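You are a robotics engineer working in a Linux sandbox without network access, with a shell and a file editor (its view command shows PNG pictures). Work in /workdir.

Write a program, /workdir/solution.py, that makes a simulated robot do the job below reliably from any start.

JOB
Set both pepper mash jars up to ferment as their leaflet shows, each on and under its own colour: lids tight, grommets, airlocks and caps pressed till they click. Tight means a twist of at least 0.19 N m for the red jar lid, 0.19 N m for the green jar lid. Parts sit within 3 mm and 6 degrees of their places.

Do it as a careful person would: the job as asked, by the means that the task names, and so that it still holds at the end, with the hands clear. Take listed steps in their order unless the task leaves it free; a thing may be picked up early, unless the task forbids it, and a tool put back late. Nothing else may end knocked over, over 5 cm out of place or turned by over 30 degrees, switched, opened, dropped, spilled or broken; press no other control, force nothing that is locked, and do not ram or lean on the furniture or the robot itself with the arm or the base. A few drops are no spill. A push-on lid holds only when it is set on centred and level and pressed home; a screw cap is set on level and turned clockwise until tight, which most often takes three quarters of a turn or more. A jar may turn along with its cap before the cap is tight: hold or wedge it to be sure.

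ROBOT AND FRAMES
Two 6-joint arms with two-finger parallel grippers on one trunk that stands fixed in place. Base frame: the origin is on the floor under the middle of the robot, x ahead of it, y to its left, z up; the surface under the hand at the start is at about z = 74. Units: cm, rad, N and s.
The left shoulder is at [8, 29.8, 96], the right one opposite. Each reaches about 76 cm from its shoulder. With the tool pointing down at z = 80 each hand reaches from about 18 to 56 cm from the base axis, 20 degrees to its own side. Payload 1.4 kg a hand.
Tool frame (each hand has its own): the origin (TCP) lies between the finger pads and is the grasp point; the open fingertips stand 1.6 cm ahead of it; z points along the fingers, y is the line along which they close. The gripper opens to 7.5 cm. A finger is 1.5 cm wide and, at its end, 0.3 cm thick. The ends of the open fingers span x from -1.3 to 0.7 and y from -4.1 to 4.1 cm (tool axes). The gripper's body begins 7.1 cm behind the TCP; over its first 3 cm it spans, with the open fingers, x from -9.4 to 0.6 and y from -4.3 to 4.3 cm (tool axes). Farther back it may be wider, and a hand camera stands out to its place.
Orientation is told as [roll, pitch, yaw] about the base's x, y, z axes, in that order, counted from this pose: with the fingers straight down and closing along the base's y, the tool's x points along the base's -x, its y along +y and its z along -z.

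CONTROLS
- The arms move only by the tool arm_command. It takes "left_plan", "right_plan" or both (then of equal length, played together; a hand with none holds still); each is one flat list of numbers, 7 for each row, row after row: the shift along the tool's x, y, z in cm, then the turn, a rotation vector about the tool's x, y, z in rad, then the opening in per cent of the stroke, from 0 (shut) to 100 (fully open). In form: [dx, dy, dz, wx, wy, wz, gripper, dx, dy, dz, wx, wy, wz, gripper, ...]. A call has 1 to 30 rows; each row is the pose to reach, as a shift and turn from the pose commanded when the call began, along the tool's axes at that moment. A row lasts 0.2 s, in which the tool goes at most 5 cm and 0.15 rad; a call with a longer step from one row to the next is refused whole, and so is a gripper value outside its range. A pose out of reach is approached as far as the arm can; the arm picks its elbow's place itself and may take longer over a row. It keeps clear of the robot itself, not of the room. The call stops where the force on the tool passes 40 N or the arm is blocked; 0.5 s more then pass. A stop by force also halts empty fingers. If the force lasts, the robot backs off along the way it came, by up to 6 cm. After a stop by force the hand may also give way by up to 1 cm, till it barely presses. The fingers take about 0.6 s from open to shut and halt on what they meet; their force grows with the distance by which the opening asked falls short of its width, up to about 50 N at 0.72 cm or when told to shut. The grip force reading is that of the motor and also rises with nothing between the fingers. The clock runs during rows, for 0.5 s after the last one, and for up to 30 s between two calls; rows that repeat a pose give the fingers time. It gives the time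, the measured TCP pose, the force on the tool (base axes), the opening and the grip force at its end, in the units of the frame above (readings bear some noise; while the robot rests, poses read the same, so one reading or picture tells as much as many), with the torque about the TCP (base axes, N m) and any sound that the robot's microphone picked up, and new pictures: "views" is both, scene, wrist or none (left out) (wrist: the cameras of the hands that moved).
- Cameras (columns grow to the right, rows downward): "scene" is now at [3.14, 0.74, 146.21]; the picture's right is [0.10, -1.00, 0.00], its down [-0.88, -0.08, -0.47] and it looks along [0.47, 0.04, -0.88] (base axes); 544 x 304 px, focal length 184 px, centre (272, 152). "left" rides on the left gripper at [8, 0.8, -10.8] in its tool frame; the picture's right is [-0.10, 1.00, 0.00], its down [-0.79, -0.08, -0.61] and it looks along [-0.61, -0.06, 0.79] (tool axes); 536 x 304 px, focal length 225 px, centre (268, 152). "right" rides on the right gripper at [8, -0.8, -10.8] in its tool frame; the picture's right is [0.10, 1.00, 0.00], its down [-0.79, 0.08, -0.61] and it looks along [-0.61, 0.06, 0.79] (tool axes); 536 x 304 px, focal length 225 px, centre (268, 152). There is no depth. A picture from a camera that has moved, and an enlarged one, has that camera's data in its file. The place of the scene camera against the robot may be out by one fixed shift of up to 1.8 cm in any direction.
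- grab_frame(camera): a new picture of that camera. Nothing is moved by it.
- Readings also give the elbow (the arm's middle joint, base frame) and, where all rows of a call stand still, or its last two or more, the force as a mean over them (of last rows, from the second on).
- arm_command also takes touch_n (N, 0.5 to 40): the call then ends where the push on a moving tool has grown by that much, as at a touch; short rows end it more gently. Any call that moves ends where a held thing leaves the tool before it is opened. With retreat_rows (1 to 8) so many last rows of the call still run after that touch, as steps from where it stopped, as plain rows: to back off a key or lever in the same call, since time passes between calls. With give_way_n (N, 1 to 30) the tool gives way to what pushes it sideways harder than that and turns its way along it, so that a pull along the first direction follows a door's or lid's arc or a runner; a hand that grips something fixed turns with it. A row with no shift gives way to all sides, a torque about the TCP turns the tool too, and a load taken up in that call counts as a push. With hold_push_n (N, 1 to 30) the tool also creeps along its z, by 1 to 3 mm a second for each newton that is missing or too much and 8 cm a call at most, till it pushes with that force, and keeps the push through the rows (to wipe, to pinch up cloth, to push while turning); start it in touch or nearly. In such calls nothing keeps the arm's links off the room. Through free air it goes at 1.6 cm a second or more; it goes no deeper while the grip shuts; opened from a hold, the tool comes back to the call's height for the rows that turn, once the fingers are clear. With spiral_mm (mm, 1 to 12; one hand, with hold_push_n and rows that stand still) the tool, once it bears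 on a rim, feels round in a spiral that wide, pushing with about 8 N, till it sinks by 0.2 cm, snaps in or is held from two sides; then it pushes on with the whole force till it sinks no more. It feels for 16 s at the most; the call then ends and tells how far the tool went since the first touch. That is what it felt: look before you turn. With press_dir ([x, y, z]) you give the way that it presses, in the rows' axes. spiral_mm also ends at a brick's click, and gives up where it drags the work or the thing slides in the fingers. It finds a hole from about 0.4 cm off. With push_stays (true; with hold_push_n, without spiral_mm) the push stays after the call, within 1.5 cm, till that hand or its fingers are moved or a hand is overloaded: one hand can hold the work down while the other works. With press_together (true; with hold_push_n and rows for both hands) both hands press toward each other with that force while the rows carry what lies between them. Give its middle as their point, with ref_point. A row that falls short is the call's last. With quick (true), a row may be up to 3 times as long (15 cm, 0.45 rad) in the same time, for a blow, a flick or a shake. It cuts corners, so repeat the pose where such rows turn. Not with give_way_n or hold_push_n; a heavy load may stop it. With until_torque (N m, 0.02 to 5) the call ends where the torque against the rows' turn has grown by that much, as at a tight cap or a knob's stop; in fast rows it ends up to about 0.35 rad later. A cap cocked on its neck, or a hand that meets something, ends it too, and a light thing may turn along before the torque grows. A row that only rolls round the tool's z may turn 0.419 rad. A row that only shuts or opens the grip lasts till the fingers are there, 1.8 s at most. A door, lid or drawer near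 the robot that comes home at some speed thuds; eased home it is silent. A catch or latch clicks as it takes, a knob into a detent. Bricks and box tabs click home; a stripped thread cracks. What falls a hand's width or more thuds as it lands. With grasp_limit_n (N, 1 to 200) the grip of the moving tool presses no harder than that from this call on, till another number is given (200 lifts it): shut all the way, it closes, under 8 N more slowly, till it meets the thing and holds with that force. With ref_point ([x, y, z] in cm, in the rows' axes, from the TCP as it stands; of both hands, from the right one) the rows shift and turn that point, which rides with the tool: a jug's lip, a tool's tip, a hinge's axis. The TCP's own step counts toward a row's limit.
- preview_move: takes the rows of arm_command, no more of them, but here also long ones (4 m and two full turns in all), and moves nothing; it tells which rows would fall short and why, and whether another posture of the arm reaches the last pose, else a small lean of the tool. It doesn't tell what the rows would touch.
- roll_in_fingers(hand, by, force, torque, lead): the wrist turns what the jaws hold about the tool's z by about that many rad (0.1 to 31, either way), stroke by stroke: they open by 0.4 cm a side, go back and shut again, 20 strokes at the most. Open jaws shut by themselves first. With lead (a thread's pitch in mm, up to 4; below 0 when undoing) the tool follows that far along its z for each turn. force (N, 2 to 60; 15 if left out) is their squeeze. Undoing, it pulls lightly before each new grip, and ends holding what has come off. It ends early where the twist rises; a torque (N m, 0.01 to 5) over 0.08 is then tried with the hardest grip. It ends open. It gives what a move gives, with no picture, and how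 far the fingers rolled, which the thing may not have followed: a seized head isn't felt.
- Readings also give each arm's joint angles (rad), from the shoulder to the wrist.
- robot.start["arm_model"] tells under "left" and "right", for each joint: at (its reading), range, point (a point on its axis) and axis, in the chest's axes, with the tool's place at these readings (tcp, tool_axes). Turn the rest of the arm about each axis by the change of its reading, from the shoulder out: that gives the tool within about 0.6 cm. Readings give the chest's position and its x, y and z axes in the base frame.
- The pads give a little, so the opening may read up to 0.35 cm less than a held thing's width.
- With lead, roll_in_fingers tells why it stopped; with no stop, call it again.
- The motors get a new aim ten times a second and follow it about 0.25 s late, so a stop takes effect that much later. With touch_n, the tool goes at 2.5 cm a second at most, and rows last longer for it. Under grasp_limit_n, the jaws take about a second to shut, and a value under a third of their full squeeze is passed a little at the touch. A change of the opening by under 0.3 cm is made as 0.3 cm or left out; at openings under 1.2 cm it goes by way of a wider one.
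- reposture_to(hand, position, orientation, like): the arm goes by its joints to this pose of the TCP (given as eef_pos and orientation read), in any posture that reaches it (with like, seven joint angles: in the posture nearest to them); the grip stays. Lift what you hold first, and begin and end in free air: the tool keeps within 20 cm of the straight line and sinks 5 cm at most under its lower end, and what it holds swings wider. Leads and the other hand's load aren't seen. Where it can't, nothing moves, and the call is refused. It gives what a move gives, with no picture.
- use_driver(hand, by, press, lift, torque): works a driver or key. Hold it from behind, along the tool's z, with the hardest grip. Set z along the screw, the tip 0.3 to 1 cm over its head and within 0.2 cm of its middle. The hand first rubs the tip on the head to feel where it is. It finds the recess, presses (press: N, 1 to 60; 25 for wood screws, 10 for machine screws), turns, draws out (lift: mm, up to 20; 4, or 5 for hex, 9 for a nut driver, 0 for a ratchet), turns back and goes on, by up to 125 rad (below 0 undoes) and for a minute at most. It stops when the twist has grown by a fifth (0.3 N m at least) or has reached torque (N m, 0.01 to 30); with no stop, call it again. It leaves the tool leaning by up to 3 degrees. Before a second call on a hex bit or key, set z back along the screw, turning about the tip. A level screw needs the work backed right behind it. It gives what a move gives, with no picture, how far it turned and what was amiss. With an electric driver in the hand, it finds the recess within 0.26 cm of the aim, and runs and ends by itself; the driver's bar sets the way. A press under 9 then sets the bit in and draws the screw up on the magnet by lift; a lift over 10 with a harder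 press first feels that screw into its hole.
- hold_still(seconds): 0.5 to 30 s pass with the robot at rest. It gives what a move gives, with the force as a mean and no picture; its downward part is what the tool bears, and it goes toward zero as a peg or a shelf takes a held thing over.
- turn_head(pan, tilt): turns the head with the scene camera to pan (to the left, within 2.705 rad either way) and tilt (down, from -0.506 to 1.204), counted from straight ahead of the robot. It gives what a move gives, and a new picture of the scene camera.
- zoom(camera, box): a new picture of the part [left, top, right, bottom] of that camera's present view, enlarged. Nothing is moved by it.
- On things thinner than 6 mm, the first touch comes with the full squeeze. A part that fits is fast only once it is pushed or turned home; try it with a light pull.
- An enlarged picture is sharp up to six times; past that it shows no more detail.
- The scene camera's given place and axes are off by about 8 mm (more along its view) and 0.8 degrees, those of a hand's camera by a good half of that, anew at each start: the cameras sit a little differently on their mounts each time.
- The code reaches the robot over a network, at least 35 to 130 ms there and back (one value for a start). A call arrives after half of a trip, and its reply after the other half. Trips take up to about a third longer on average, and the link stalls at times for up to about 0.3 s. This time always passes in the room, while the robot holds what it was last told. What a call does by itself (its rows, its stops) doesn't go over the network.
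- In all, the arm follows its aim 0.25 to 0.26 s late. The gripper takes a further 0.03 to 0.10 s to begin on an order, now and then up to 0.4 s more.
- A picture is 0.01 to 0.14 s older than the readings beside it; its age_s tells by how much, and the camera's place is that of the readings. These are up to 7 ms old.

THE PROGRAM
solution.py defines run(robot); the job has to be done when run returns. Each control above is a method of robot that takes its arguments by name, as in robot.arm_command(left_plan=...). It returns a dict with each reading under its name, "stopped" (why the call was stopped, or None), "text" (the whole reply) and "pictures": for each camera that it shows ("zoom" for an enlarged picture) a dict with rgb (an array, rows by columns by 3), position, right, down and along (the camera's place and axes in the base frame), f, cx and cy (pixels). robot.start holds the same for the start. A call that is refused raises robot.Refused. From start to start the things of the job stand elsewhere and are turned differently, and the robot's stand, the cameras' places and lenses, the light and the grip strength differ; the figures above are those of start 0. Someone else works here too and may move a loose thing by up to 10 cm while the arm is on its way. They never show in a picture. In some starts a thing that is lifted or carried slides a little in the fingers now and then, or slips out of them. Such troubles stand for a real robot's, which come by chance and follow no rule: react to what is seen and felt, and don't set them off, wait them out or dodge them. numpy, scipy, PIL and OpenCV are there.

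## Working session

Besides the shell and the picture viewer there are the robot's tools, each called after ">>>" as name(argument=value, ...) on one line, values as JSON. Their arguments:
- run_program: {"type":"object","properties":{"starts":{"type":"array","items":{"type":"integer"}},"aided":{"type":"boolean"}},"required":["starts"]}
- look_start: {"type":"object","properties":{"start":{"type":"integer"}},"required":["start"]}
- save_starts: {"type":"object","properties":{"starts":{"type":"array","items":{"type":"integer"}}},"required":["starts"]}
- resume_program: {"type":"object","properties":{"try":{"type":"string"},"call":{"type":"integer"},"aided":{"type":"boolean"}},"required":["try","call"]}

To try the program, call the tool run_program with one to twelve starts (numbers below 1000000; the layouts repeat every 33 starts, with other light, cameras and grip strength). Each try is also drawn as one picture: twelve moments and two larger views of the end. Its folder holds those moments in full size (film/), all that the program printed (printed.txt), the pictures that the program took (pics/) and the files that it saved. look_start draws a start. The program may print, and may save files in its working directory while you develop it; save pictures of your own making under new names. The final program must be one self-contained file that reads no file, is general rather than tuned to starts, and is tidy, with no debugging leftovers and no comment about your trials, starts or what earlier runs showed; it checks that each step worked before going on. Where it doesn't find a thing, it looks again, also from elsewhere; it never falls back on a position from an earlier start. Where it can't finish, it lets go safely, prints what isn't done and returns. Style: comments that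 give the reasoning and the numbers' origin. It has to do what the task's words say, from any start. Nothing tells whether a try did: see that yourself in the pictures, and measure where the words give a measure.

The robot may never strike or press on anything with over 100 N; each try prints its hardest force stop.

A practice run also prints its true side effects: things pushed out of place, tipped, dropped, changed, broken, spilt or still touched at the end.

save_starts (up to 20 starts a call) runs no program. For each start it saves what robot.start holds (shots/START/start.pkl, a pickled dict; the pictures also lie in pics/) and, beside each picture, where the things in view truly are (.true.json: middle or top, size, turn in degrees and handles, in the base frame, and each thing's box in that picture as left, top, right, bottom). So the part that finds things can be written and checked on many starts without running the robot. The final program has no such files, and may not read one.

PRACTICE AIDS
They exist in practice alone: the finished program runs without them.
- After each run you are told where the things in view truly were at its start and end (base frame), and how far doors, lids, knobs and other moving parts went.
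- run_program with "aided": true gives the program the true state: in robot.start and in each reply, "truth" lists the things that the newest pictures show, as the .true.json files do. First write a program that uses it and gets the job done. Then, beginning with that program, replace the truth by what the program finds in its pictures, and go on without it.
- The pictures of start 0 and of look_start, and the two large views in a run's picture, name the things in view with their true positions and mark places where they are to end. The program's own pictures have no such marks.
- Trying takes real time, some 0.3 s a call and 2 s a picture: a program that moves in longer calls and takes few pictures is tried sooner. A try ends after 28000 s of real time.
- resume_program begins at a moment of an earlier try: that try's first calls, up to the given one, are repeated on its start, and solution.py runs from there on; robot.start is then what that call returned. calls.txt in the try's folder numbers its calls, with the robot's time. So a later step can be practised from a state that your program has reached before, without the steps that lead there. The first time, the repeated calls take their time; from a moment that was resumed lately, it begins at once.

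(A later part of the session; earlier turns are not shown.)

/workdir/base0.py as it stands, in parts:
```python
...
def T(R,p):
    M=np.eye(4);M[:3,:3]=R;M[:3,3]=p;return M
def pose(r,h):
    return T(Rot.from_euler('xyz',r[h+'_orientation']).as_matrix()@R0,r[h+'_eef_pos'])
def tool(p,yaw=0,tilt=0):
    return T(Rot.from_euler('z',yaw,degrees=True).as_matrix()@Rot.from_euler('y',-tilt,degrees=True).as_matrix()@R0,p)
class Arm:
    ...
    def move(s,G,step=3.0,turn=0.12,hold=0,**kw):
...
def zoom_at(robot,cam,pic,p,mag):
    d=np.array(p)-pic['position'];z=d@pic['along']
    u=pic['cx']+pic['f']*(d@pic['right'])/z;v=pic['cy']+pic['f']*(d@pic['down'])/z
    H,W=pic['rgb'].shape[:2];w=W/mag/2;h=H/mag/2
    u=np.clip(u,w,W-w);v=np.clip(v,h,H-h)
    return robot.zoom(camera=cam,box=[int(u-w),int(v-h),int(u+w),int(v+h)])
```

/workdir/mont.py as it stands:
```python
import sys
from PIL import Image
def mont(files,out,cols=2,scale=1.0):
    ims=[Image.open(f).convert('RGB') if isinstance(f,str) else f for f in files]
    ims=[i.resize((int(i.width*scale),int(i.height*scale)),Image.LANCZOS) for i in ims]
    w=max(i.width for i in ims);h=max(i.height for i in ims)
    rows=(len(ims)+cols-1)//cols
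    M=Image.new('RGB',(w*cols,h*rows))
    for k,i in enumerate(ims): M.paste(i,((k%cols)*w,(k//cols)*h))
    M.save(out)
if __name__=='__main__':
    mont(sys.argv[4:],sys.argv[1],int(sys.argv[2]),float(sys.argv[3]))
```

View /workdir/tmp/a.png

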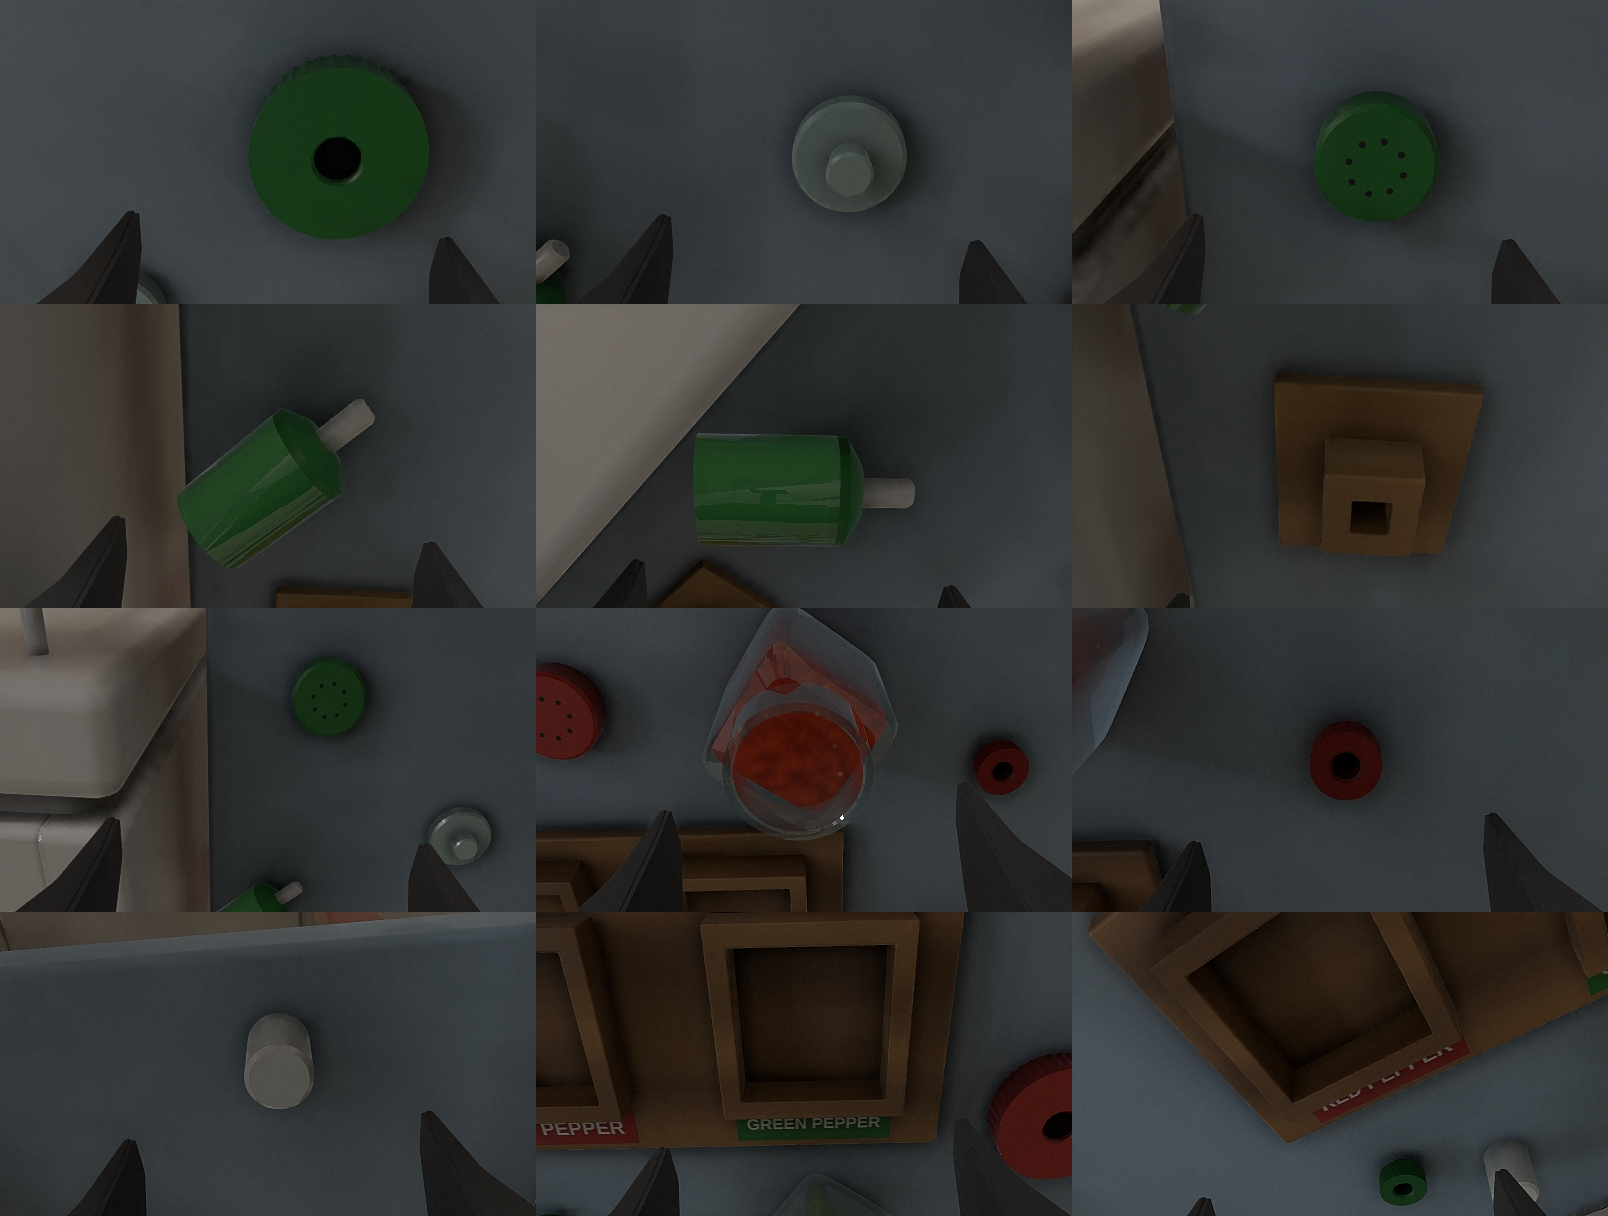

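View /workdir/tmp/b.png

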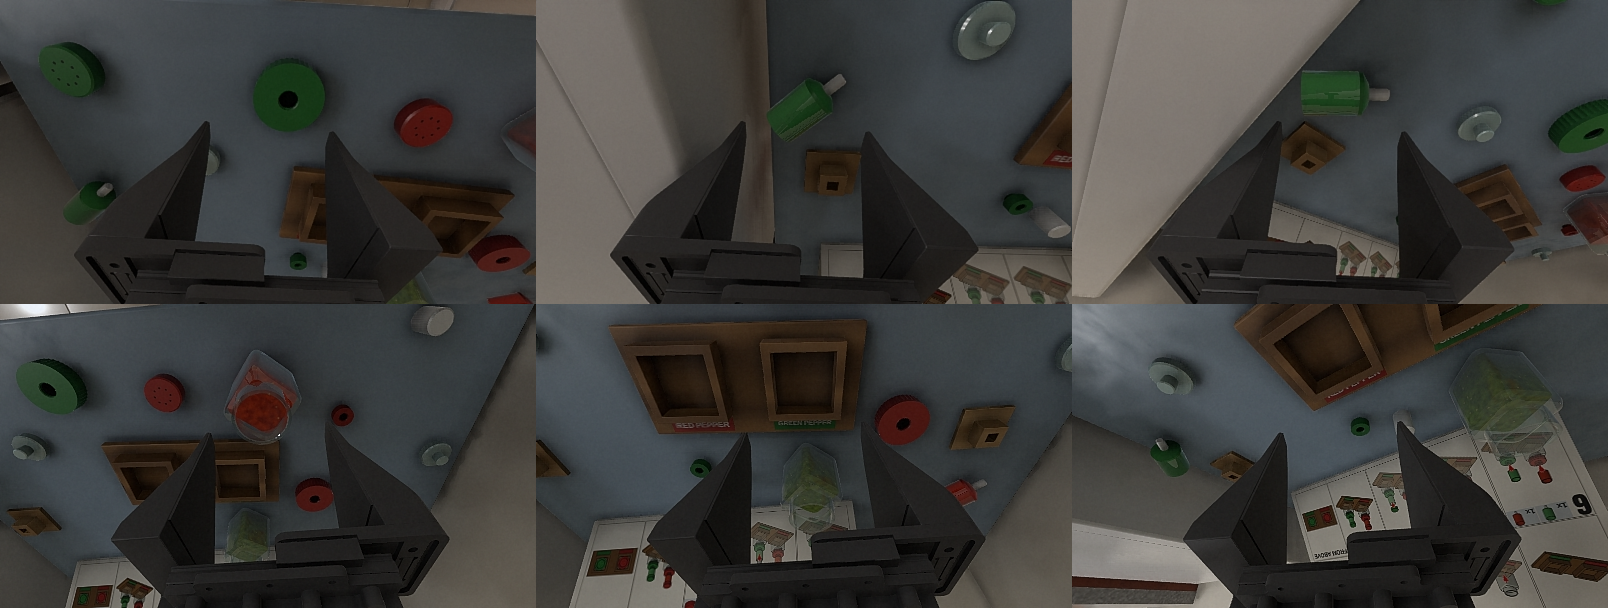

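```bash
cd /workdir; cat > bp.py <<'E'
import json,numpy as np
def cam(f):
    c=json.load(open(f));return {k:np.array(v) for k,v in c.items()}
def bp(c,u,v,z=74):
    d=c['along']+c['right']*(u-c['cx'])/c['f']+c['down']*(v-c['cy'])/c['f']
    return np.round(c['position']+d*(z-c['position'][2])/d[2],1)
E
python3 - <<'E'
from bp import *
a=cam('runs/003_start0/pics/004_zoom.json');b=cam('runs/003_start0/pics/009_zoom.json')
print('FL',bp(b,2.5,226),'BL',bp(a,82,190),'BR',bp(a,450,235),'R',bp(b,480,298),bp(b,462,100))
print('leaflet foot',bp(b,215,64),bp(b,424,89),'top',bp(a,183,109,100.5),bp(a,460,131,100.5))
print('rackL',bp(b,126,99,74.3),'rackR',bp(b,428,146,74.3),'lid',bp(b,315,244,75.8))
import pickle
for s in range(20):
    d=pickle.load(open(f'shots/{s}/start.pkl','rb'));p=d['pictures']
    print(s,p['scene']['f'],p['scene']['position'],p['left']['f'],p['right']['f'],p['left']['rgb'].shape,p['scene']['rgb'].shape)
E
cat base0.py - > solution.py <<'E'
def keep(log,r,tag):
    log.append((tag,{k:v for k,v in r.items() if k!='arm_model'}))
def run(robot):
    L=Arm(robot,'left');R=Arm(robot,'right');log=[]
    keep(log,robot.start,'start')
    L.move(tool([19,31,103],0,0));R.move(tool([19,-33,103],0,0))
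    r=robot.turn_head(pan=0.13,tilt=0.98);keep(log,r,'head')
    pic=r['pictures']['scene']
    def px(p):
        d=np.array(p)-pic['position'];z=d@pic['along']
        return pic['cx']+pic['f']*(d@pic['right'])/z,pic['cy']+pic['f']*(d@pic['down'])/z
    P=np.array([px([x,y,z]) for x in (22,86) for y in (-34,57) for z in (74,84)])
    lo=P.min(0).astype(int);hi=P.max(0).astype(int)
    mag=4;w,h=544//mag,304//mag
    nx=int(np.ceil((hi[0]-lo[0])/w));ny=int(np.ceil((hi[1]-lo[1])/h))
    for j in range(ny):
        for i in range(nx):
            u=int(np.clip((lo[0]+hi[0])//2-nx*w//2+i*w,0,544-w));v=int(np.clip((lo[1]+hi[1])//2-ny*h//2+j*h,0,304-h))
            keep(log,robot.zoom(camera='scene',box=[u,v,u+w,v+h]),'tile')
    for A,items in ((L,[((36,25,92),0,0),((45,15,92),-20,20),((40,10,90),-80,0),((52,8,92),-30,40),((38,18,90),50,0),((30,0,92),-45,-15),((19,31,103),0,0)]),
                    (R,[((36,-14,92),0,0),((45,-5,92),20,20),((38,-5,90),100,0),((50,5,92),35,40),((36,-5,90),-30,0),((30,5,92),45,-15)])):
        for p,yaw,tilt in items:
            keep(log,A.move(tool(p,yaw,tilt),step=4.5,views='wrist'),A.h)
    pickle.dump(log,open('log.pkl','wb'))
E
```

```text
FL [24.9 46.9 74. ] BL [86.9 47.4 74. ] BR [ 88.4 -26.3  74. ] R [ 29.3 -27.   74. ] [ 65.6 -27.7  74. ]
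leaflet foot [64.8 22.  74. ] [ 66.8 -20.5  74. ] top [ 79.4  22.7 100.5] [ 81.9 -19.2 100.5]
rackL [52.4 36.7 74.3] rackR [ 53.5 -20.6  74.3] lid [31.5 -2.5 75.8]
0 183.5 [  3.14   0.74 146.21] 225.4 225.4 (304, 536, 3) (304, 544, 3)
1 224.3 [  1.47   3.65 145.68] 225.4 225.4 (304, 536, 3) (304, 544, 3)
2 212.8 [  3.72   1.17 146.77] 225.4 225.4 (304, 536, 3) (304, 544, 3)
3 233.7 [  4.09   0.92 147.12] 225.4 225.4 (304, 536, 3) (304, 544, 3)
4 246.7 [  3.2    1.46 146.36] 225.4 225.4 (304, 536, 3) (304, 544, 3)
5 184.5 [  3.65   0.45 146.65] 225.4 225.4 (304, 536, 3) (304, 544, 3)
6 240.2 [3.5500e+00 1.3000e-01 1.4654e+02] 225.4 225.4 (304, 536, 3) (304, 544, 3)
7 234.8 [  3.12   2.03 146.39] 225.4 225.4 (304, 536, 3) (304, 544, 3)
8 218.8 [  4.     0.74 147.01] 225.4 225.4 (304, 536, 3) (304, 544, 3)
9 218.0 [  4.99  -1.17 148.2 ] 225.4 225.4 (304, 536, 3) (304, 544, 3)
10 207.5 [ 4.5300e+00 -6.0000e-02  1.4755e+02] 225.4 225.4 (304, 536, 3) (304, 544, 3)
11 207.9 [  4.02  -0.38 147.01] 225.4 225.4 (304, 536, 3) (304, 544, 3)
12 223.3 [  2.27   2.88 145.96] 225.4 225.4 (304, 536, 3) (304, 544, 3)
13 202.8 [  3.3    2.39 146.63] 225.4 225.4 (304, 536, 3) (304, 544, 3)
14 185.9 [  3.49   4.63 147.77] 225.4 225.4 (304, 536, 3) (304, 544, 3)
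15 237.8 [  3.08   2.86 146.59] 225.4 225.4 (304, 536, 3) (304, 544, 3)
16 228.1 [  3.99   1.58 147.12] 225.4 225.4 (304, 536, 3) (304, 544, 3)
17 236.8 [ 3.5800e+00 -1.2000e-01  1.4657e+02] 225.4 225.4 (304, 536, 3) (304, 544, 3)
18 213.4 [  3.78   0.58 146.78] 225.4 225.4 (304, 536, 3) (304, 544, 3)
19 181.6 [  2.71   2.69 146.23] 225.4 225.4 (304, 536, 3) (304, 544, 3)
```

>>> run_program(starts=[0,1,2,3,4,5], aided=true)

```text
start 0: the program ran to its end; ended at 39 s after 20 calls; force stops 0; side effects: none; picture: runs/005_start0/film.png
truly, at the start (base frame, cm): jar stand middle [46.2, 11.8, 75.6], turned 87.0 degrees; red mash jar middle [34.1, 22.0, 78.6], turned 52.0 degrees; glass weight middle [45.6, 44.8, 75.1], turned 57.0 degrees; white airlock bell middle [29.2, 38.4, 75.5], turned 110.0 degrees; green mash jar middle [57.9, 17.5, 78.6], turned -130.0 degrees; glass weight middle [39.8, -8.8, 75.1], turned 68.0 degrees; white airlock bell middle [59.0, 8.0, 75.5], turned -70.0 degrees; red jar lid middle [51.8, 28.4, 74.9], turned -168.0 degrees; red grommet middle [38.5, 31.2, 74.8], turned -100.0 degrees; red airlock middle [63.8, 38.6, 75.7], turned 127.0 degrees; red airlock cap middle [34.2, 11.1, 74.8], turned 139.0 degrees; green jar lid middle [32.4, -0.7, 74.9], turned 165.0 degrees; green grommet middle [56.7, 3.1, 74.8], turned 20.0 degrees; green airlock middle [45.6, -21.3, 75.7], turned -48.0 degrees; green airlock cap middle [31.5, -18.1, 74.8], turned -56.0 degrees; airlock rack middle [54.0, 38.5, 75.2], turned -90.0 degrees
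truly, at the end (base frame, cm): jar stand middle [46.2, 11.8, 75.6], turned 87.0 degrees; red mash jar middle [36.3, 16.6, 78.6], turned 55.0 degrees; glass weight middle [45.6, 44.8, 75.1], turned 57.0 degrees; white airlock bell middle [29.2, 38.4, 75.5], turned 110.0 degrees; green mash jar middle [57.9, 17.5, 78.6], turned -130.0 degrees; glass weight middle [39.8, -8.8, 75.1], turned 68.0 degrees; white airlock bell middle [59.0, 8.0, 75.5], turned -70.0 degrees; red jar lid middle [51.8, 28.4, 74.9], turned -168.0 degrees; red grommet middle [38.5, 31.2, 74.8], turned -100.0 degrees; red airlock middle [63.8, 38.6, 75.7], turned 127.0 degrees; red airlock cap middle [34.2, 11.1, 74.8], turned 139.0 degrees; green jar lid middle [32.4, -0.7, 74.9], turned 165.0 degrees; green grommet middle [56.7, 3.1, 74.8], turned 20.0 degrees; green airlock middle [45.6, -21.3, 75.7], turned -48.0 degrees; green airlock cap middle [31.5, -18.1, 74.8], turned -56.0 degrees; airlock rack middle [54.0, -18.5, 75.2], turned -90.0 degrees

start 1: the program ran to its end; ended at 38 s after 25 calls; force stops 0; side effects: none; picture: runs/005_start1/film.png
truly, at the start (base frame, cm): jar stand middle [50.4, 10.0, 75.6], turned -90.0 degrees; red mash jar middle [45.0, 42.5, 78.6], turned -30.0 degrees; glass weight middle [49.8, 30.0, 75.1], turned -74.0 degrees; white airlock bell middle [39.2, 8.7, 75.5], turned -26.0 degrees; green mash jar middle [50.3, -6.6, 78.6], turned -149.0 degrees; glass weight middle [39.0, 2.1, 75.1], turned 131.0 degrees; white airlock bell middle [33.2, -5.8, 75.5], turned -101.0 degrees; red jar lid middle [31.0, 5.4, 74.9], turned -171.0 degrees; red grommet middle [60.0, 12.8, 74.8], turned 67.0 degrees; red airlock middle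 [35.3, 30.6, 75.7], turned -98.0 degrees; red airlock cap middle [32.1, 44.2, 74.8], turned 80.0 degrees; green jar lid middle [39.4, -11.6, 74.9], turned 93.0 degrees; green grommet middle [64.9, -6.4, 74.8], turned -128.0 degrees; green airlock middle [43.2, -13.9, 75.7], turned -29.0 degrees; green airlock cap middle [32.2, -12.7, 74.8], turned -69.0 degrees; airlock rack middle [53.8, -19.1, 75.2], turned -91.0 degrees
truly, at the end (base frame, cm): jar stand middle [50.4, 10.0, 75.6], turned -90.0 degrees; red mash jar middle [45.0, 42.5, 78.6], turned -30.0 degrees; glass weight middle [49.8, 30.0, 75.1], turned -74.0 degrees; white airlock bell middle [39.2, 8.7, 75.5], turned -26.0 degrees; green mash jar middle [50.3, -6.6, 78.6], turned -149.0 degrees; glass weight middle [39.0, 2.1, 75.1], turned 131.0 degrees; white airlock bell middle [33.2, -5.8, 75.5], turned -101.0 degrees; red jar lid middle [31.0, 5.4, 74.9], turned -171.0 degrees; red grommet middle [60.0, 12.8, 74.8], turned 67.0 degrees; red airlock middle [35.3, 30.6, 75.7], turned -98.0 degrees; green jar lid middle [39.4, -11.6, 74.9], turned 93.0 degrees; green grommet middle [64.9, -6.4, 74.8], turned -128.0 degrees; green airlock middle [43.2, -13.9, 75.7], turned -29.0 degrees; green airlock cap middle [32.2, -12.7, 74.8], turned -69.0 degrees; airlock rack middle [53.8, -19.1, 75.2], turned -91.0 degrees; airlock leaflet middle [73.6, 20.0, 87.3], turned -91.0 degrees

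start 2: the program ran to its end; ended at 37 s after 25 calls; force stops 0; side effects: none; picture: runs/005_start2/film.png
truly, at the start (base frame, cm): jar stand middle [55.4, 15.0, 75.6], turned -90.0 degrees; red mash jar middle [43.7, 36.2, 78.6], turned -2.0 degrees; glass weight middle [63.3, 31.1, 75.1], turned -174.0 degrees; white airlock bell middle [52.5, 34.9, 75.5], turned -86.0 degrees; green mash jar middle [56.1, -4.7, 78.6], turned -34.0 degrees; glass weight middle [45.4, -13.5, 75.1], turned 52.0 degrees; white airlock bell middle [64.4, 7.0, 75.5], turned 130.0 degrees; red jar lid middle [43.6, 13.8, 74.9], turned 19.0 degrees; red grommet middle [46.1, 22.7, 74.8], turned 81.0 degrees; red airlock middle [46.5, 52.1, 75.7], turned 151.0 degrees; red airlock cap middle [35.8, 36.5, 74.8], turned 140.0 degrees; green jar lid middle [43.7, 5.2, 74.9], turned 101.0 degrees; green grommet middle [37.1, 18.0, 74.8], turned -173.0 degrees; green airlock middle [61.6, -17.9, 75.7], turned -60.0 degrees; green airlock cap middle [35.7, 12.3, 74.8], turned 111.0 degrees; airlock rack middle [59.0, 43.5, 75.2], turned -90.0 degrees
truly, at the end (base frame, cm): jar stand middle [55.4, 15.0, 75.6], turned -90.0 degrees; red mash jar middle [43.7, 36.2, 78.6], turned -2.0 degrees; glass weight middle [63.3, 31.1, 75.1], turned -174.0 degrees; white airlock bell middle [52.5, 34.9, 75.5], turned -86.0 degrees; green mash jar middle [56.1, -4.7, 78.6], turned -34.0 degrees; glass weight middle [45.4, -13.5, 75.1], turned 52.0 degrees; white airlock bell middle [64.4, 7.0, 75.5], turned 130.0 degrees; red jar lid middle [43.6, 13.8, 74.9], turned 19.0 degrees; red grommet middle [46.1, 22.7, 74.8], turned 81.0 degrees; red airlock middle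 [46.5, 52.1, 75.7], turned 151.0 degrees; red airlock cap middle [35.8, 36.5, 74.8], turned 140.0 degrees; green jar lid middle [43.7, 5.2, 74.9], turned 101.0 degrees; green grommet middle [37.1, 18.0, 74.8], turned -173.0 degrees; green airlock middle [61.6, -17.9, 75.7], turned -60.0 degrees; green airlock cap middle [35.7, 12.3, 74.8], turned 111.0 degrees; airlock rack middle [59.0, -13.5, 75.2], turned -89.0 degrees

start 3: the program ran to its end; ended at 36 s after 25 calls; force stops 0; side effects: none; picture: runs/005_start3/film.png
truly, at the start (base frame, cm): jar stand middle [63.1, 9.8, 75.6], turned -94.0 degrees; red mash jar middle [80.0, 40.8, 78.6], turned 142.0 degrees; glass weight middle [53.0, 42.4, 75.1], turned 119.0 degrees; white airlock bell middle [50.3, 35.9, 75.5], turned -79.0 degrees; green mash jar middle [41.8, 19.1, 78.6], turned 18.0 degrees; glass weight middle [49.6, 6.3, 75.1], turned 158.0 degrees; white airlock bell middle [67.1, -11.3, 75.5], turned -35.0 degrees; red jar lid middle [50.8, 21.1, 74.9], turned 148.0 degrees; red grommet middle [43.5, 35.4, 74.8], turned 100.0 degrees; red airlock middle [67.8, 27.2, 75.7], turned 112.0 degrees; red airlock cap middle [56.0, 32.1, 74.8], turned 83.0 degrees; green jar lid middle [51.3, -8.9, 74.9], turned -177.0 degrees; green grommet middle [53.3, 13.9, 74.8], turned 130.0 degrees; green airlock middle [44.7, -18.2, 75.7], turned 35.0 degrees; green airlock cap middle [44.1, -10.6, 74.8], turned -65.0 degrees; airlock rack middle [64.0, 38.5, 75.2], turned -90.0 degrees
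truly, at the end (base frame, cm): jar stand middle [63.1, 9.8, 75.6], turned -94.0 degrees; red mash jar middle [80.0, 40.8, 78.6], turned 142.0 degrees; glass weight middle [53.0, 42.4, 75.1], turned 119.0 degrees; white airlock bell middle [50.3, 35.9, 75.5], turned -79.0 degrees; green mash jar middle [41.8, 19.1, 78.6], turned 18.0 degrees; glass weight middle [49.6, 6.3, 75.1], turned 158.0 degrees; white airlock bell middle [67.1, -11.3, 75.5], turned -35.0 degrees; red jar lid middle [50.8, 21.1, 74.9], turned 148.0 degrees; red grommet middle [43.5, 35.4, 74.8], turned 100.0 degrees; red airlock middle [67.8, 27.2, 75.7], turned 112.0 degrees; red airlock cap middle [56.0, 32.1, 74.8], turned 83.0 degrees; green jar lid middle [51.3, -8.9, 74.9], turned -177.0 degrees; green airlock middle [44.7, -18.2, 75.7], turned 35.0 degrees; green airlock cap middle [44.1, -10.6, 74.8], turned -65.0 degrees; airlock rack middle [64.0, -18.5, 75.2], turned -90.0 degrees

start 4: the program ran to its end; ended at 37 s after 25 calls; force stops 0; side effects: none; picture: runs/005_start4/film.png
truly, at the start (base frame, cm): jar stand middle [53.9, 3.6, 75.6], turned -91.0 degrees; red mash jar middle [58.1, 24.0, 78.6], turned -89.0 degrees; glass weight middle [32.5, 24.5, 75.1], turned -92.0 degrees; white airlock bell middle [40.3, 8.4, 75.5], turned -103.0 degrees; green mash jar middle [46.6, -14.6, 78.6], turned -70.0 degrees; glass weight middle [30.2, -12.6, 75.1], turned -148.0 degrees; white airlock bell middle [37.1, -11.7, 75.5], turned 173.0 degrees; red jar lid middle [46.3, 23.6, 74.9], turned -33.0 degrees; red grommet middle [44.1, 2.6, 74.8], turned 3.0 degrees; red airlock middle [45.8, 34.7, 75.7], turned 129.0 degrees; red airlock cap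 middle [28.4, 38.1, 74.8], turned -49.0 degrees; green jar lid middle [39.9, -5.0, 74.9], turned 89.0 degrees; green grommet middle [35.3, 1.8, 74.8], turned -1.0 degrees; green airlock middle [28.8, -20.3, 75.7], turned 127.0 degrees; green airlock cap middle [28.9, 5.7, 74.8], turned 93.0 degrees; airlock rack middle [54.0, 33.5, 75.2], turned -90.0 degrees
truly, at the end (base frame, cm): jar stand middle [53.9, 3.6, 75.6], turned -91.0 degrees; red mash jar middle [58.1, 24.0, 78.6], turned -89.0 degrees; glass weight middle [32.5, 24.5, 75.1], turned -92.0 degrees; white airlock bell middle [40.3, 8.4, 75.5], turned -103.0 degrees; green mash jar middle [46.6, -14.6, 78.6], turned -70.0 degrees; glass weight middle [30.2, -12.6, 75.1], turned -148.0 degrees; white airlock bell middle [37.1, -11.7, 75.5], turned 173.0 degrees; red jar lid middle [46.3, 23.6, 74.9], turned -33.0 degrees; red grommet middle [44.1, 2.6, 74.8], turned 3.0 degrees; red airlock middle [45.8, 34.7, 75.7], turned 129.0 degrees; red airlock cap middle [28.4, 38.1, 74.8], turned -49.0 degrees; green jar lid middle [39.9, -5.0, 74.9], turned 89.0 degrees; green grommet middle [35.3, 1.8, 74.8], turned -1.0 degrees; green airlock middle [28.8, -20.3, 75.7], turned 127.0 degrees; green airlock cap middle [28.9, 5.7, 74.8], turned 93.0 degrees; airlock rack middle [54.0, -23.5, 75.2], turned -90.0 degrees

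start 5: the program ran to its end; ended at 37 s after 20 calls; force stops 0; side effects: none; picture: runs/005_start5/film.png
truly, at the start (base frame, cm): jar stand middle [49.4, 4.4, 75.6], turned -93.0 degrees; red mash jar middle [38.7, 36.0, 78.6], turned -115.0 degrees; glass weight middle [46.9, 25.9, 75.1], turned -129.0 degrees; white airlock bell middle [67.8, 27.1, 75.5], turned 179.0 degrees; green mash jar middle [49.8, -12.9, 78.6], turned -93.0 degrees; glass weight middle [42.0, -21.9, 75.1], turned 88.0 degrees; white airlock bell middle [31.3, -10.8, 75.5], turned 45.0 degrees; red jar lid middle [33.5, 24.7, 74.9], turned 87.0 degrees; red grommet middle [38.4, 17.7, 74.8], turned -166.0 degrees; red airlock middle [59.3, 13.5, 75.7], turned 121.0 degrees; red airlock cap middle [36.1, 9.7, 74.8], turned 129.0 degrees; green jar lid middle [41.0, -13.3, 74.9], turned 115.0 degrees; green grommet middle [36.7, -5.6, 74.8], turned -80.0 degrees; green airlock middle [48.9, -19.4, 75.7], turned 159.0 degrees; green airlock cap middle [32.0, -19.9, 74.8], turned -68.0 degrees; airlock rack middle [54.0, 33.5, 75.2], turned -90.0 degrees
truly, at the end (base frame, cm): jar stand middle [49.4, 4.4, 75.6], turned -93.0 degrees; red mash jar middle [38.7, 36.0, 78.6], turned -115.0 degrees; glass weight middle [46.9, 25.9, 75.1], turned -129.0 degrees; white airlock bell middle [67.8, 27.1, 75.5], turned 179.0 degrees; green mash jar middle [49.8, -12.9, 78.6], turned -93.0 degrees; glass weight middle [42.0, -21.9, 75.1], turned 88.0 degrees; white airlock bell middle [31.3, -10.8, 75.5], turned 45.0 degrees; red jar lid middle [33.5, 24.7, 74.9], turned 87.0 degrees; red grommet middle [38.4, 17.7, 74.8], turned -166.0 degrees; red airlock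 middle [59.3, 13.5, 75.7], turned 121.0 degrees; red airlock cap middle [36.1, 9.7, 74.8], turned 129.0 degrees; green jar lid middle [41.0, -13.3, 74.9], turned 115.0 degrees; green grommet middle [36.7, -5.6, 74.8], turned -80.0 degrees; green airlock middle [48.9, -19.4, 75.7], turned 159.0 degrees; green airlock cap middle [32.0, -19.9, 74.8], turned -68.0 degrees; airlock rack middle [54.0, -23.5, 75.2], turned -90.0 degrees
```

```bash
cd /workdir; ls -la --time-style=full-iso runs/*/log.pkl; ps aux | head -20
```

```text
-rw-r--r-- 1 agent agent 10391278 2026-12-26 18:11:41.805724686 +0000 runs/005_start0/log.pkl
-rw-r--r-- 1 agent agent 12886129 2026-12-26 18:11:46.025724888 +0000 runs/005_start1/log.pkl
-rw-r--r-- 1 agent agent 12884597 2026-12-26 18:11:47.945724980 +0000 runs/005_start2/log.pkl
-rw-r--r-- 1 agent agent 12884679 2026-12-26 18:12:04.089725752 +0000 runs/005_start3/log.pkl
-rw-r--r-- 1 agent agent 12886248 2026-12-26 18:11:46.129724893 +0000 runs/005_start4/log.pkl
-rw-r--r-- 1 agent agent 10391182 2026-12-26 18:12:03.809725738 +0000 runs/005_start5/log.pkl
USER       PID %CPU %MEM    VSZ   RSS TTY      STAT START   TIME COMMAND
root         1  0.3  0.3  65800 13484 ?        S<Ll 17:57   0:03 /process_api --firecracker-init --addr 0.0.0.0:2024 --max-ws-buffer-size 32768 --block-local-connections --log-vsock-port 5002 --control-vsock-port 5001 --listen-vsock-port 2024 --tcp-readiness-only --auth-required
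root         2  0.0  0.0      0     0 ?        S    17:57   0:00 [kthreadd]
root         3  0.0  0.0      0     0 ?        S    17:57   0:00 [pool_workqueue_release]
root         4  0.0  0.0      0     0 ?        I<   17:57   0:00 [kworker/R-rcu_gp]
root         5  0.0  0.0      0     0 ?        I<   17:57   0:00 [kworker/R-sync_wq]
root         6  0.0  0.0      0     0 ?        I<   17:57   0:00 [kworker/R-kvfree_rcu_reclaim]
root         7  0.0  0.0      0     0 ?        I<   17:57   0:00 [kworker/R-slub_flushwq]
root         8  0.0  0.0      0     0 ?        I<   17:57   0:00 [kworker/R-netns]
root        10  0.0  0.0      0     0 ?        I<   17:57   0:00 [kworker/0:0H-kblockd]
root        11  0.0  0.0      0     0 ?        I    17:57   0:00 [kworker/0:1-virtio_vsock]
root        12  0.0  0.0      0     0 ?        I    17:57   0:00 [kworker/u8:0-ext4-rsv-conversion]
root        13  0.0  0.0      0     0 ?        I<   17:57   0:00 [kworker/R-mm_percpu_wq]
root        14  0.0  0.0      0     0 ?        S    17:57   0:00 [ksoftirqd/0]
root        15  0.0  0.0      0     0 ?        I    17:57   0:00 [rcu_preempt]
root        16  0.0  0.0      0     0 ?        S    17:57   0:00 [rcu_exp_par_gp_kthread_worker/0]
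root        17  0.0  0.0      0     0 ?        S    17:57   0:00 [rcu_exp_gp_kthread_worker]
root        18  0.0  0.0      0     0 ?        S    17:57   0:00 [migration/0]
root        19  0.0  0.0      0     0 ?        I<   17:57   0:00 [kworker/R-vmap_drain]
root        20  0.0  0.0      0     0 ?        I<   17:57   0:00 [kworker/R-vmap_drain_helpers]
```

```bash
cd /workdir
cat > rect.py <<'E'
import pickle,numpy as np,cv2
def proj(c,X):
    d=X-c['position'];z=d@c['along']
    return np.stack([c['cx']+c['f']*(d@c['right'])/z,c['cy']+c['f']*(d@c['down'])/z],-1)
def rect(tiles,z=75.5,res=0.1):
    xs=np.arange(90,20,-res);ys=np.arange(58,-36,-res)
    X=np.stack(list(np.meshgrid(xs,ys,indexing='ij'))+[np.full((len(xs),len(ys)),z)],-1)
    out=np.zeros(X.shape,np.uint8)
    for c in tiles:
        u=proj(c,X).astype(np.float32)-0.5
        ok=(u[...,0]>-1)&(u[...,0]<c['rgb'].shape[1])&(u[...,1]>-1)&(u[...,1]<c['rgb'].shape[0])
        im=cv2.remap(c['rgb'],u[...,0],u[...,1],cv2.INTER_CUBIC,borderMode=cv2.BORDER_REPLICATE)
        out[ok]=im[ok]
    return out
if __name__=='__main__':
    from PIL import Image
    from mont import mont
    ims=[]
    for s in (1,3,4,5):
        log=pickle.load(open(f'runs/005_start{s}/log.pkl','rb'))
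        ims.append(Image.fromarray(np.clip(rect([r['pictures']['zoom'] for t,r in log if t=='tile'])*1.6,0,255).astype(np.uint8)))
    mont(ims,'tmp/a.png',2,1)
E
python3 rect.py
```

```text
(no output)
```

View /workdir/tmp/a.png

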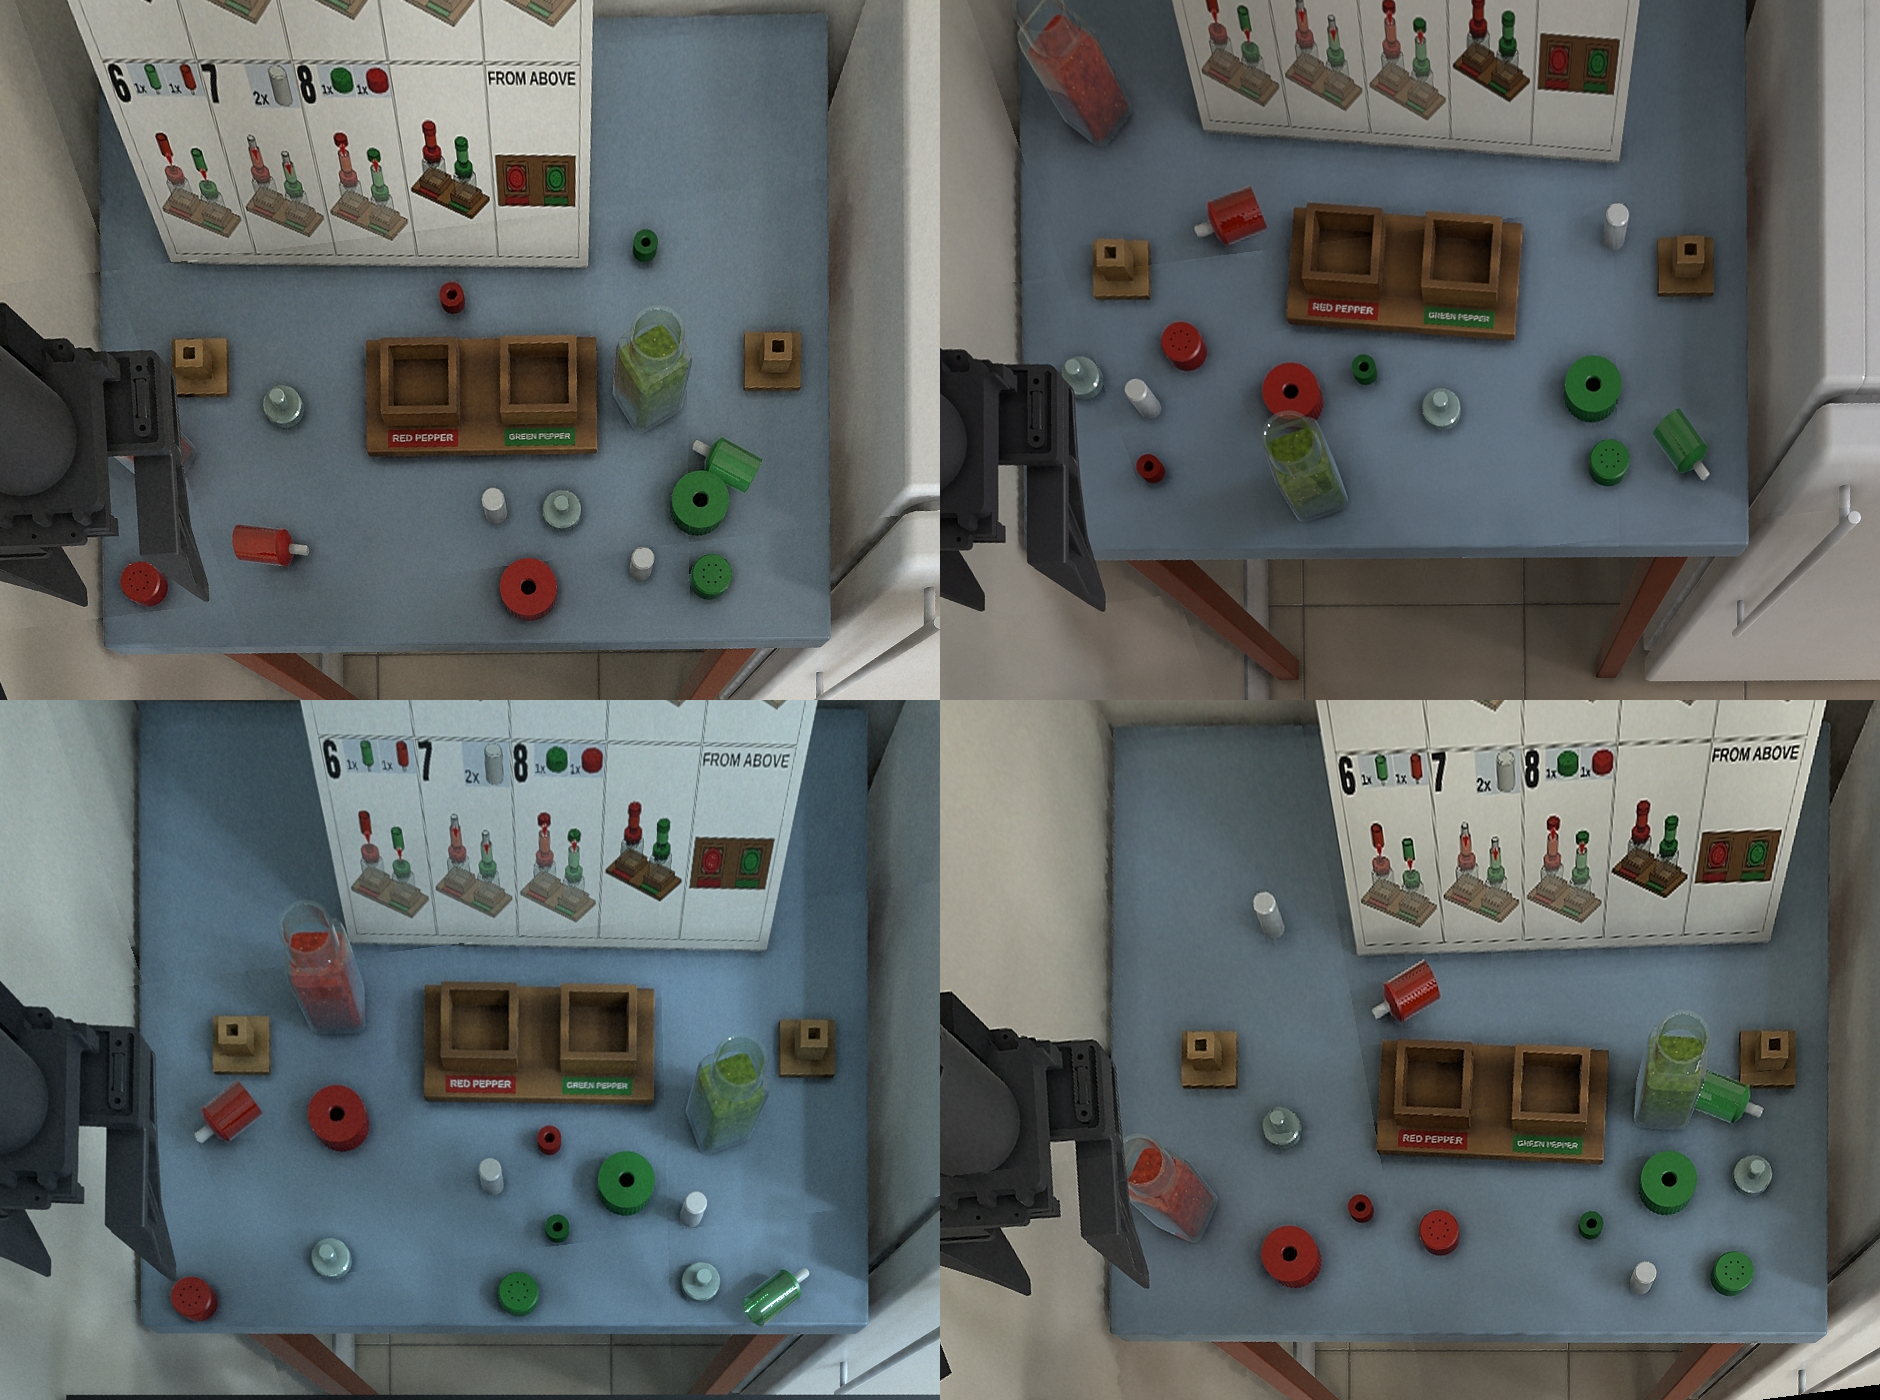

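```bash
cd /workdir; cat base0.py - > solution.py <<'E'
def keep(log,r,tag):
    log.append((tag,{k:v for k,v in r.items() if k!='arm_model'}))
def run(robot):
    L=Arm(robot,'left');R=Arm(robot,'right');log=[]
    L.move(tool([22,31,114],0,0))
    r=robot.turn_head(pan=-0.1,tilt=1.0)
    # gripper views
    for G,g in ((tool([36,0,104],40,75),100),(tool([36,0,104],40,75)@T(Rot.from_euler('z',90,degrees=True).as_matrix(),[0,0,0]),100),(tool([36,0,104],40,75)@T(Rot.from_euler('z',-90,degrees=True).as_matrix(),[0,0,0]),0),(tool([30,-8,104],20,0),100),(tool([30,-8,104],20,0),30),(tool([30,-8,104],20,0),0)):
        R.grip=g
        R.move(G);r=R.move(G,hold=3,views='both');keep(log,r,'grip')
        keep(log,zoom_at(robot,'scene',r['pictures']['scene'],(G@[0,0,-8,1])[:3],2.5),'gripz')
    R.grip=100
    R.move(tool([22,-33,114],0,0))
    for A,items in ((L,[((44.1,2.6,74.8),-35,50),((46.3,23.6,74.9),-10,50),((58.1,24,79),-7,55),((40.3,8.4,75.5),-35,50),((53.9,9.3,76),-22,50),((54,33.5,75),0,50),((45.8,34.7,75.7),10,45)]),
                    (R,[((30.2,-12.6,75.1),35,45),((39.9,-5,75),35,50),((46.6,-14.6,79),20,55)])):
        for p,yaw,tilt in items:
            G=tool(np.array(p,float),yaw,tilt);G=G@T(np.eye(3),[0,0,-5]);G[2,3]+=3
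            G2=G.copy();G2[2,3]=95
            A.move(G2,step=4.5)
            r=A.move(G,views='wrist');keep(log,r,'side')
            keep(log,zoom_at(robot,A.h,r['pictures'][A.h],p,2.2 if p[2]>75.8 else 3.5),'sidez')
            A.move(G2,step=4.5)
        if A is L: L.move(tool([22,31,114],0,0))
    pickle.dump(log,open('log.pkl','wb'))
E
```

```text
(no output)
```

>>> run_program(starts=[4], aided=true)

```text
start 4: the program ran to its end; ended at 81 s after 62 calls; force stops 2, the hardest at 40 N; side effects: none; picture: runs/006_start4/film.png
truly, at the start (base frame, cm): jar stand middle [53.9, 3.6, 75.6], turned -91.0 degrees; red mash jar middle [58.1, 24.0, 78.6], turned -89.0 degrees; glass weight middle [32.5, 24.5, 75.1], turned -92.0 degrees; white airlock bell middle [40.3, 8.4, 75.5], turned -103.0 degrees; green mash jar middle [46.6, -14.6, 78.6], turned -70.0 degrees; glass weight middle [30.2, -12.6, 75.1], turned -148.0 degrees; white airlock bell middle [37.1, -11.7, 75.5], turned 173.0 degrees; red jar lid middle [46.3, 23.6, 74.9], turned -33.0 degrees; red grommet middle [44.1, 2.6, 74.8], turned 3.0 degrees; red airlock middle [45.8, 34.7, 75.7], turned 129.0 degrees; red airlock cap middle [28.4, 38.1, 74.8], turned -49.0 degrees; green jar lid middle [39.9, -5.0, 74.9], turned 89.0 degrees; green grommet middle [35.3, 1.8, 74.8], turned -1.0 degrees; green airlock middle [28.8, -20.3, 75.7], turned 127.0 degrees; green airlock cap middle [28.9, 5.7, 74.8], turned 93.0 degrees; airlock rack middle [54.0, 33.5, 75.2], turned -90.0 degrees
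truly, at the end (base frame, cm): jar stand middle [54.4, 3.0, 75.6], turned -89.0 degrees; red mash jar middle [58.1, 24.0, 78.6], turned -89.0 degrees; glass weight middle [32.5, 24.5, 75.1], turned -92.0 degrees; white airlock bell middle [41.2, 7.9, 75.5], turned -103.0 degrees; green mash jar middle [46.6, -14.6, 78.6], turned -70.0 degrees; glass weight middle [30.2, -12.6, 75.1], turned -148.0 degrees; white airlock bell middle [37.1, -11.7, 75.5], turned 173.0 degrees; red jar lid middle [46.3, 23.6, 74.9], turned -33.0 degrees; red grommet middle [44.1, 2.6, 74.8], turned 3.0 degrees; red airlock middle [45.8, 34.7, 75.7], turned 129.0 degrees; red airlock cap middle [28.4, 38.1, 74.8], turned -49.0 degrees; green jar lid middle [39.9, -5.0, 74.9], turned 89.0 degrees; green grommet middle [35.3, 1.8, 74.8], turned -1.0 degrees; green airlock middle [28.8, -20.3, 75.7], turned 127.0 degrees; green airlock cap middle [28.9, 5.0, 74.8], turned 100.0 degrees; airlock rack middle [54.0, -23.5, 75.2], turned -90.0 degrees
STOP stopped in row 5 (left hand): the force on the tool passed its limit at 40 N (the readings are from after the stop); the commanded pose is now the measured one
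STOP stopped in row 5 (right hand): the force on the tool passed its limit at 40 N (the readings are from after the stop); the commanded pose is now the measured one
```

```bash
cd /workdir; d=$(ls -d runs/* | tail -1); cat $d/printed.txt | head; python3 - $d <<'E'
import pickle,sys,numpy as np,cv2
from PIL import Image,ImageDraw
from mont import mont
from base0 import *
from rect import proj
log=pickle.load(open(sys.argv[1]+'/log.pkl','rb'))
g=lambda a:Image.fromarray((255*(a/255.)**0.6).astype(np.uint8))
mont([g(r['pictures']['zoom']['rgb']) for t,r in log if t=='sidez'],'tmp/a.png',3,1)
ims=[]
G=[r for t,r in log if t=='grip'];Z=[r for t,r in log if t=='gripz']
for k,ax in ((0,1),(1,0),(2,0)):
    M=pose(G[k],'right');c=Z[k]['pictures']['zoom']
    a=np.arange(-14,14,0.05);b=np.arange(-28,4,0.05)
    A,B=np.meshgrid(a,b);X=np.zeros(A.shape+(3,));X[...,ax]=A;X[...,2]=B
    u=proj(c,X@M[:3,:3].T+M[:3,3]).astype(np.float32)
    im=g(cv2.remap(c['rgb'],u[...,0],u[...,1],cv2.INTER_CUBIC));d=ImageDraw.Draw(im)
    for x in range(-12,14,4):
        for z in range(-24,4,4): d.ellipse([(x+14)*20-1.5,(z+28)*20-1.5,(x+14)*20+1.5,(z+28)*20+1.5],fill='red' if x or z else 'yellow')
    print(M[:3,:3].T@(c['position']-M[:3,3]))
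    ims.append(im)
mont(ims,'tmp/b.png',3,1)
E
```

```text
STOP stopped in row 5 (left hand): the force on the tool passed its limit at 40 N (the readings are from after the stop); the commanded pose is now the measured one
STOP stopped in row 5 (right hand): the force on the tool passed its limit at 40 N (the readings are from after the stop); the commanded pose is now the measured one
[-34.66136952  20.0602003  -35.8586172 ]
[ 19.4774524   34.88309875 -35.15252579]
[-20.42534622 -34.47032645 -35.07439987]
```

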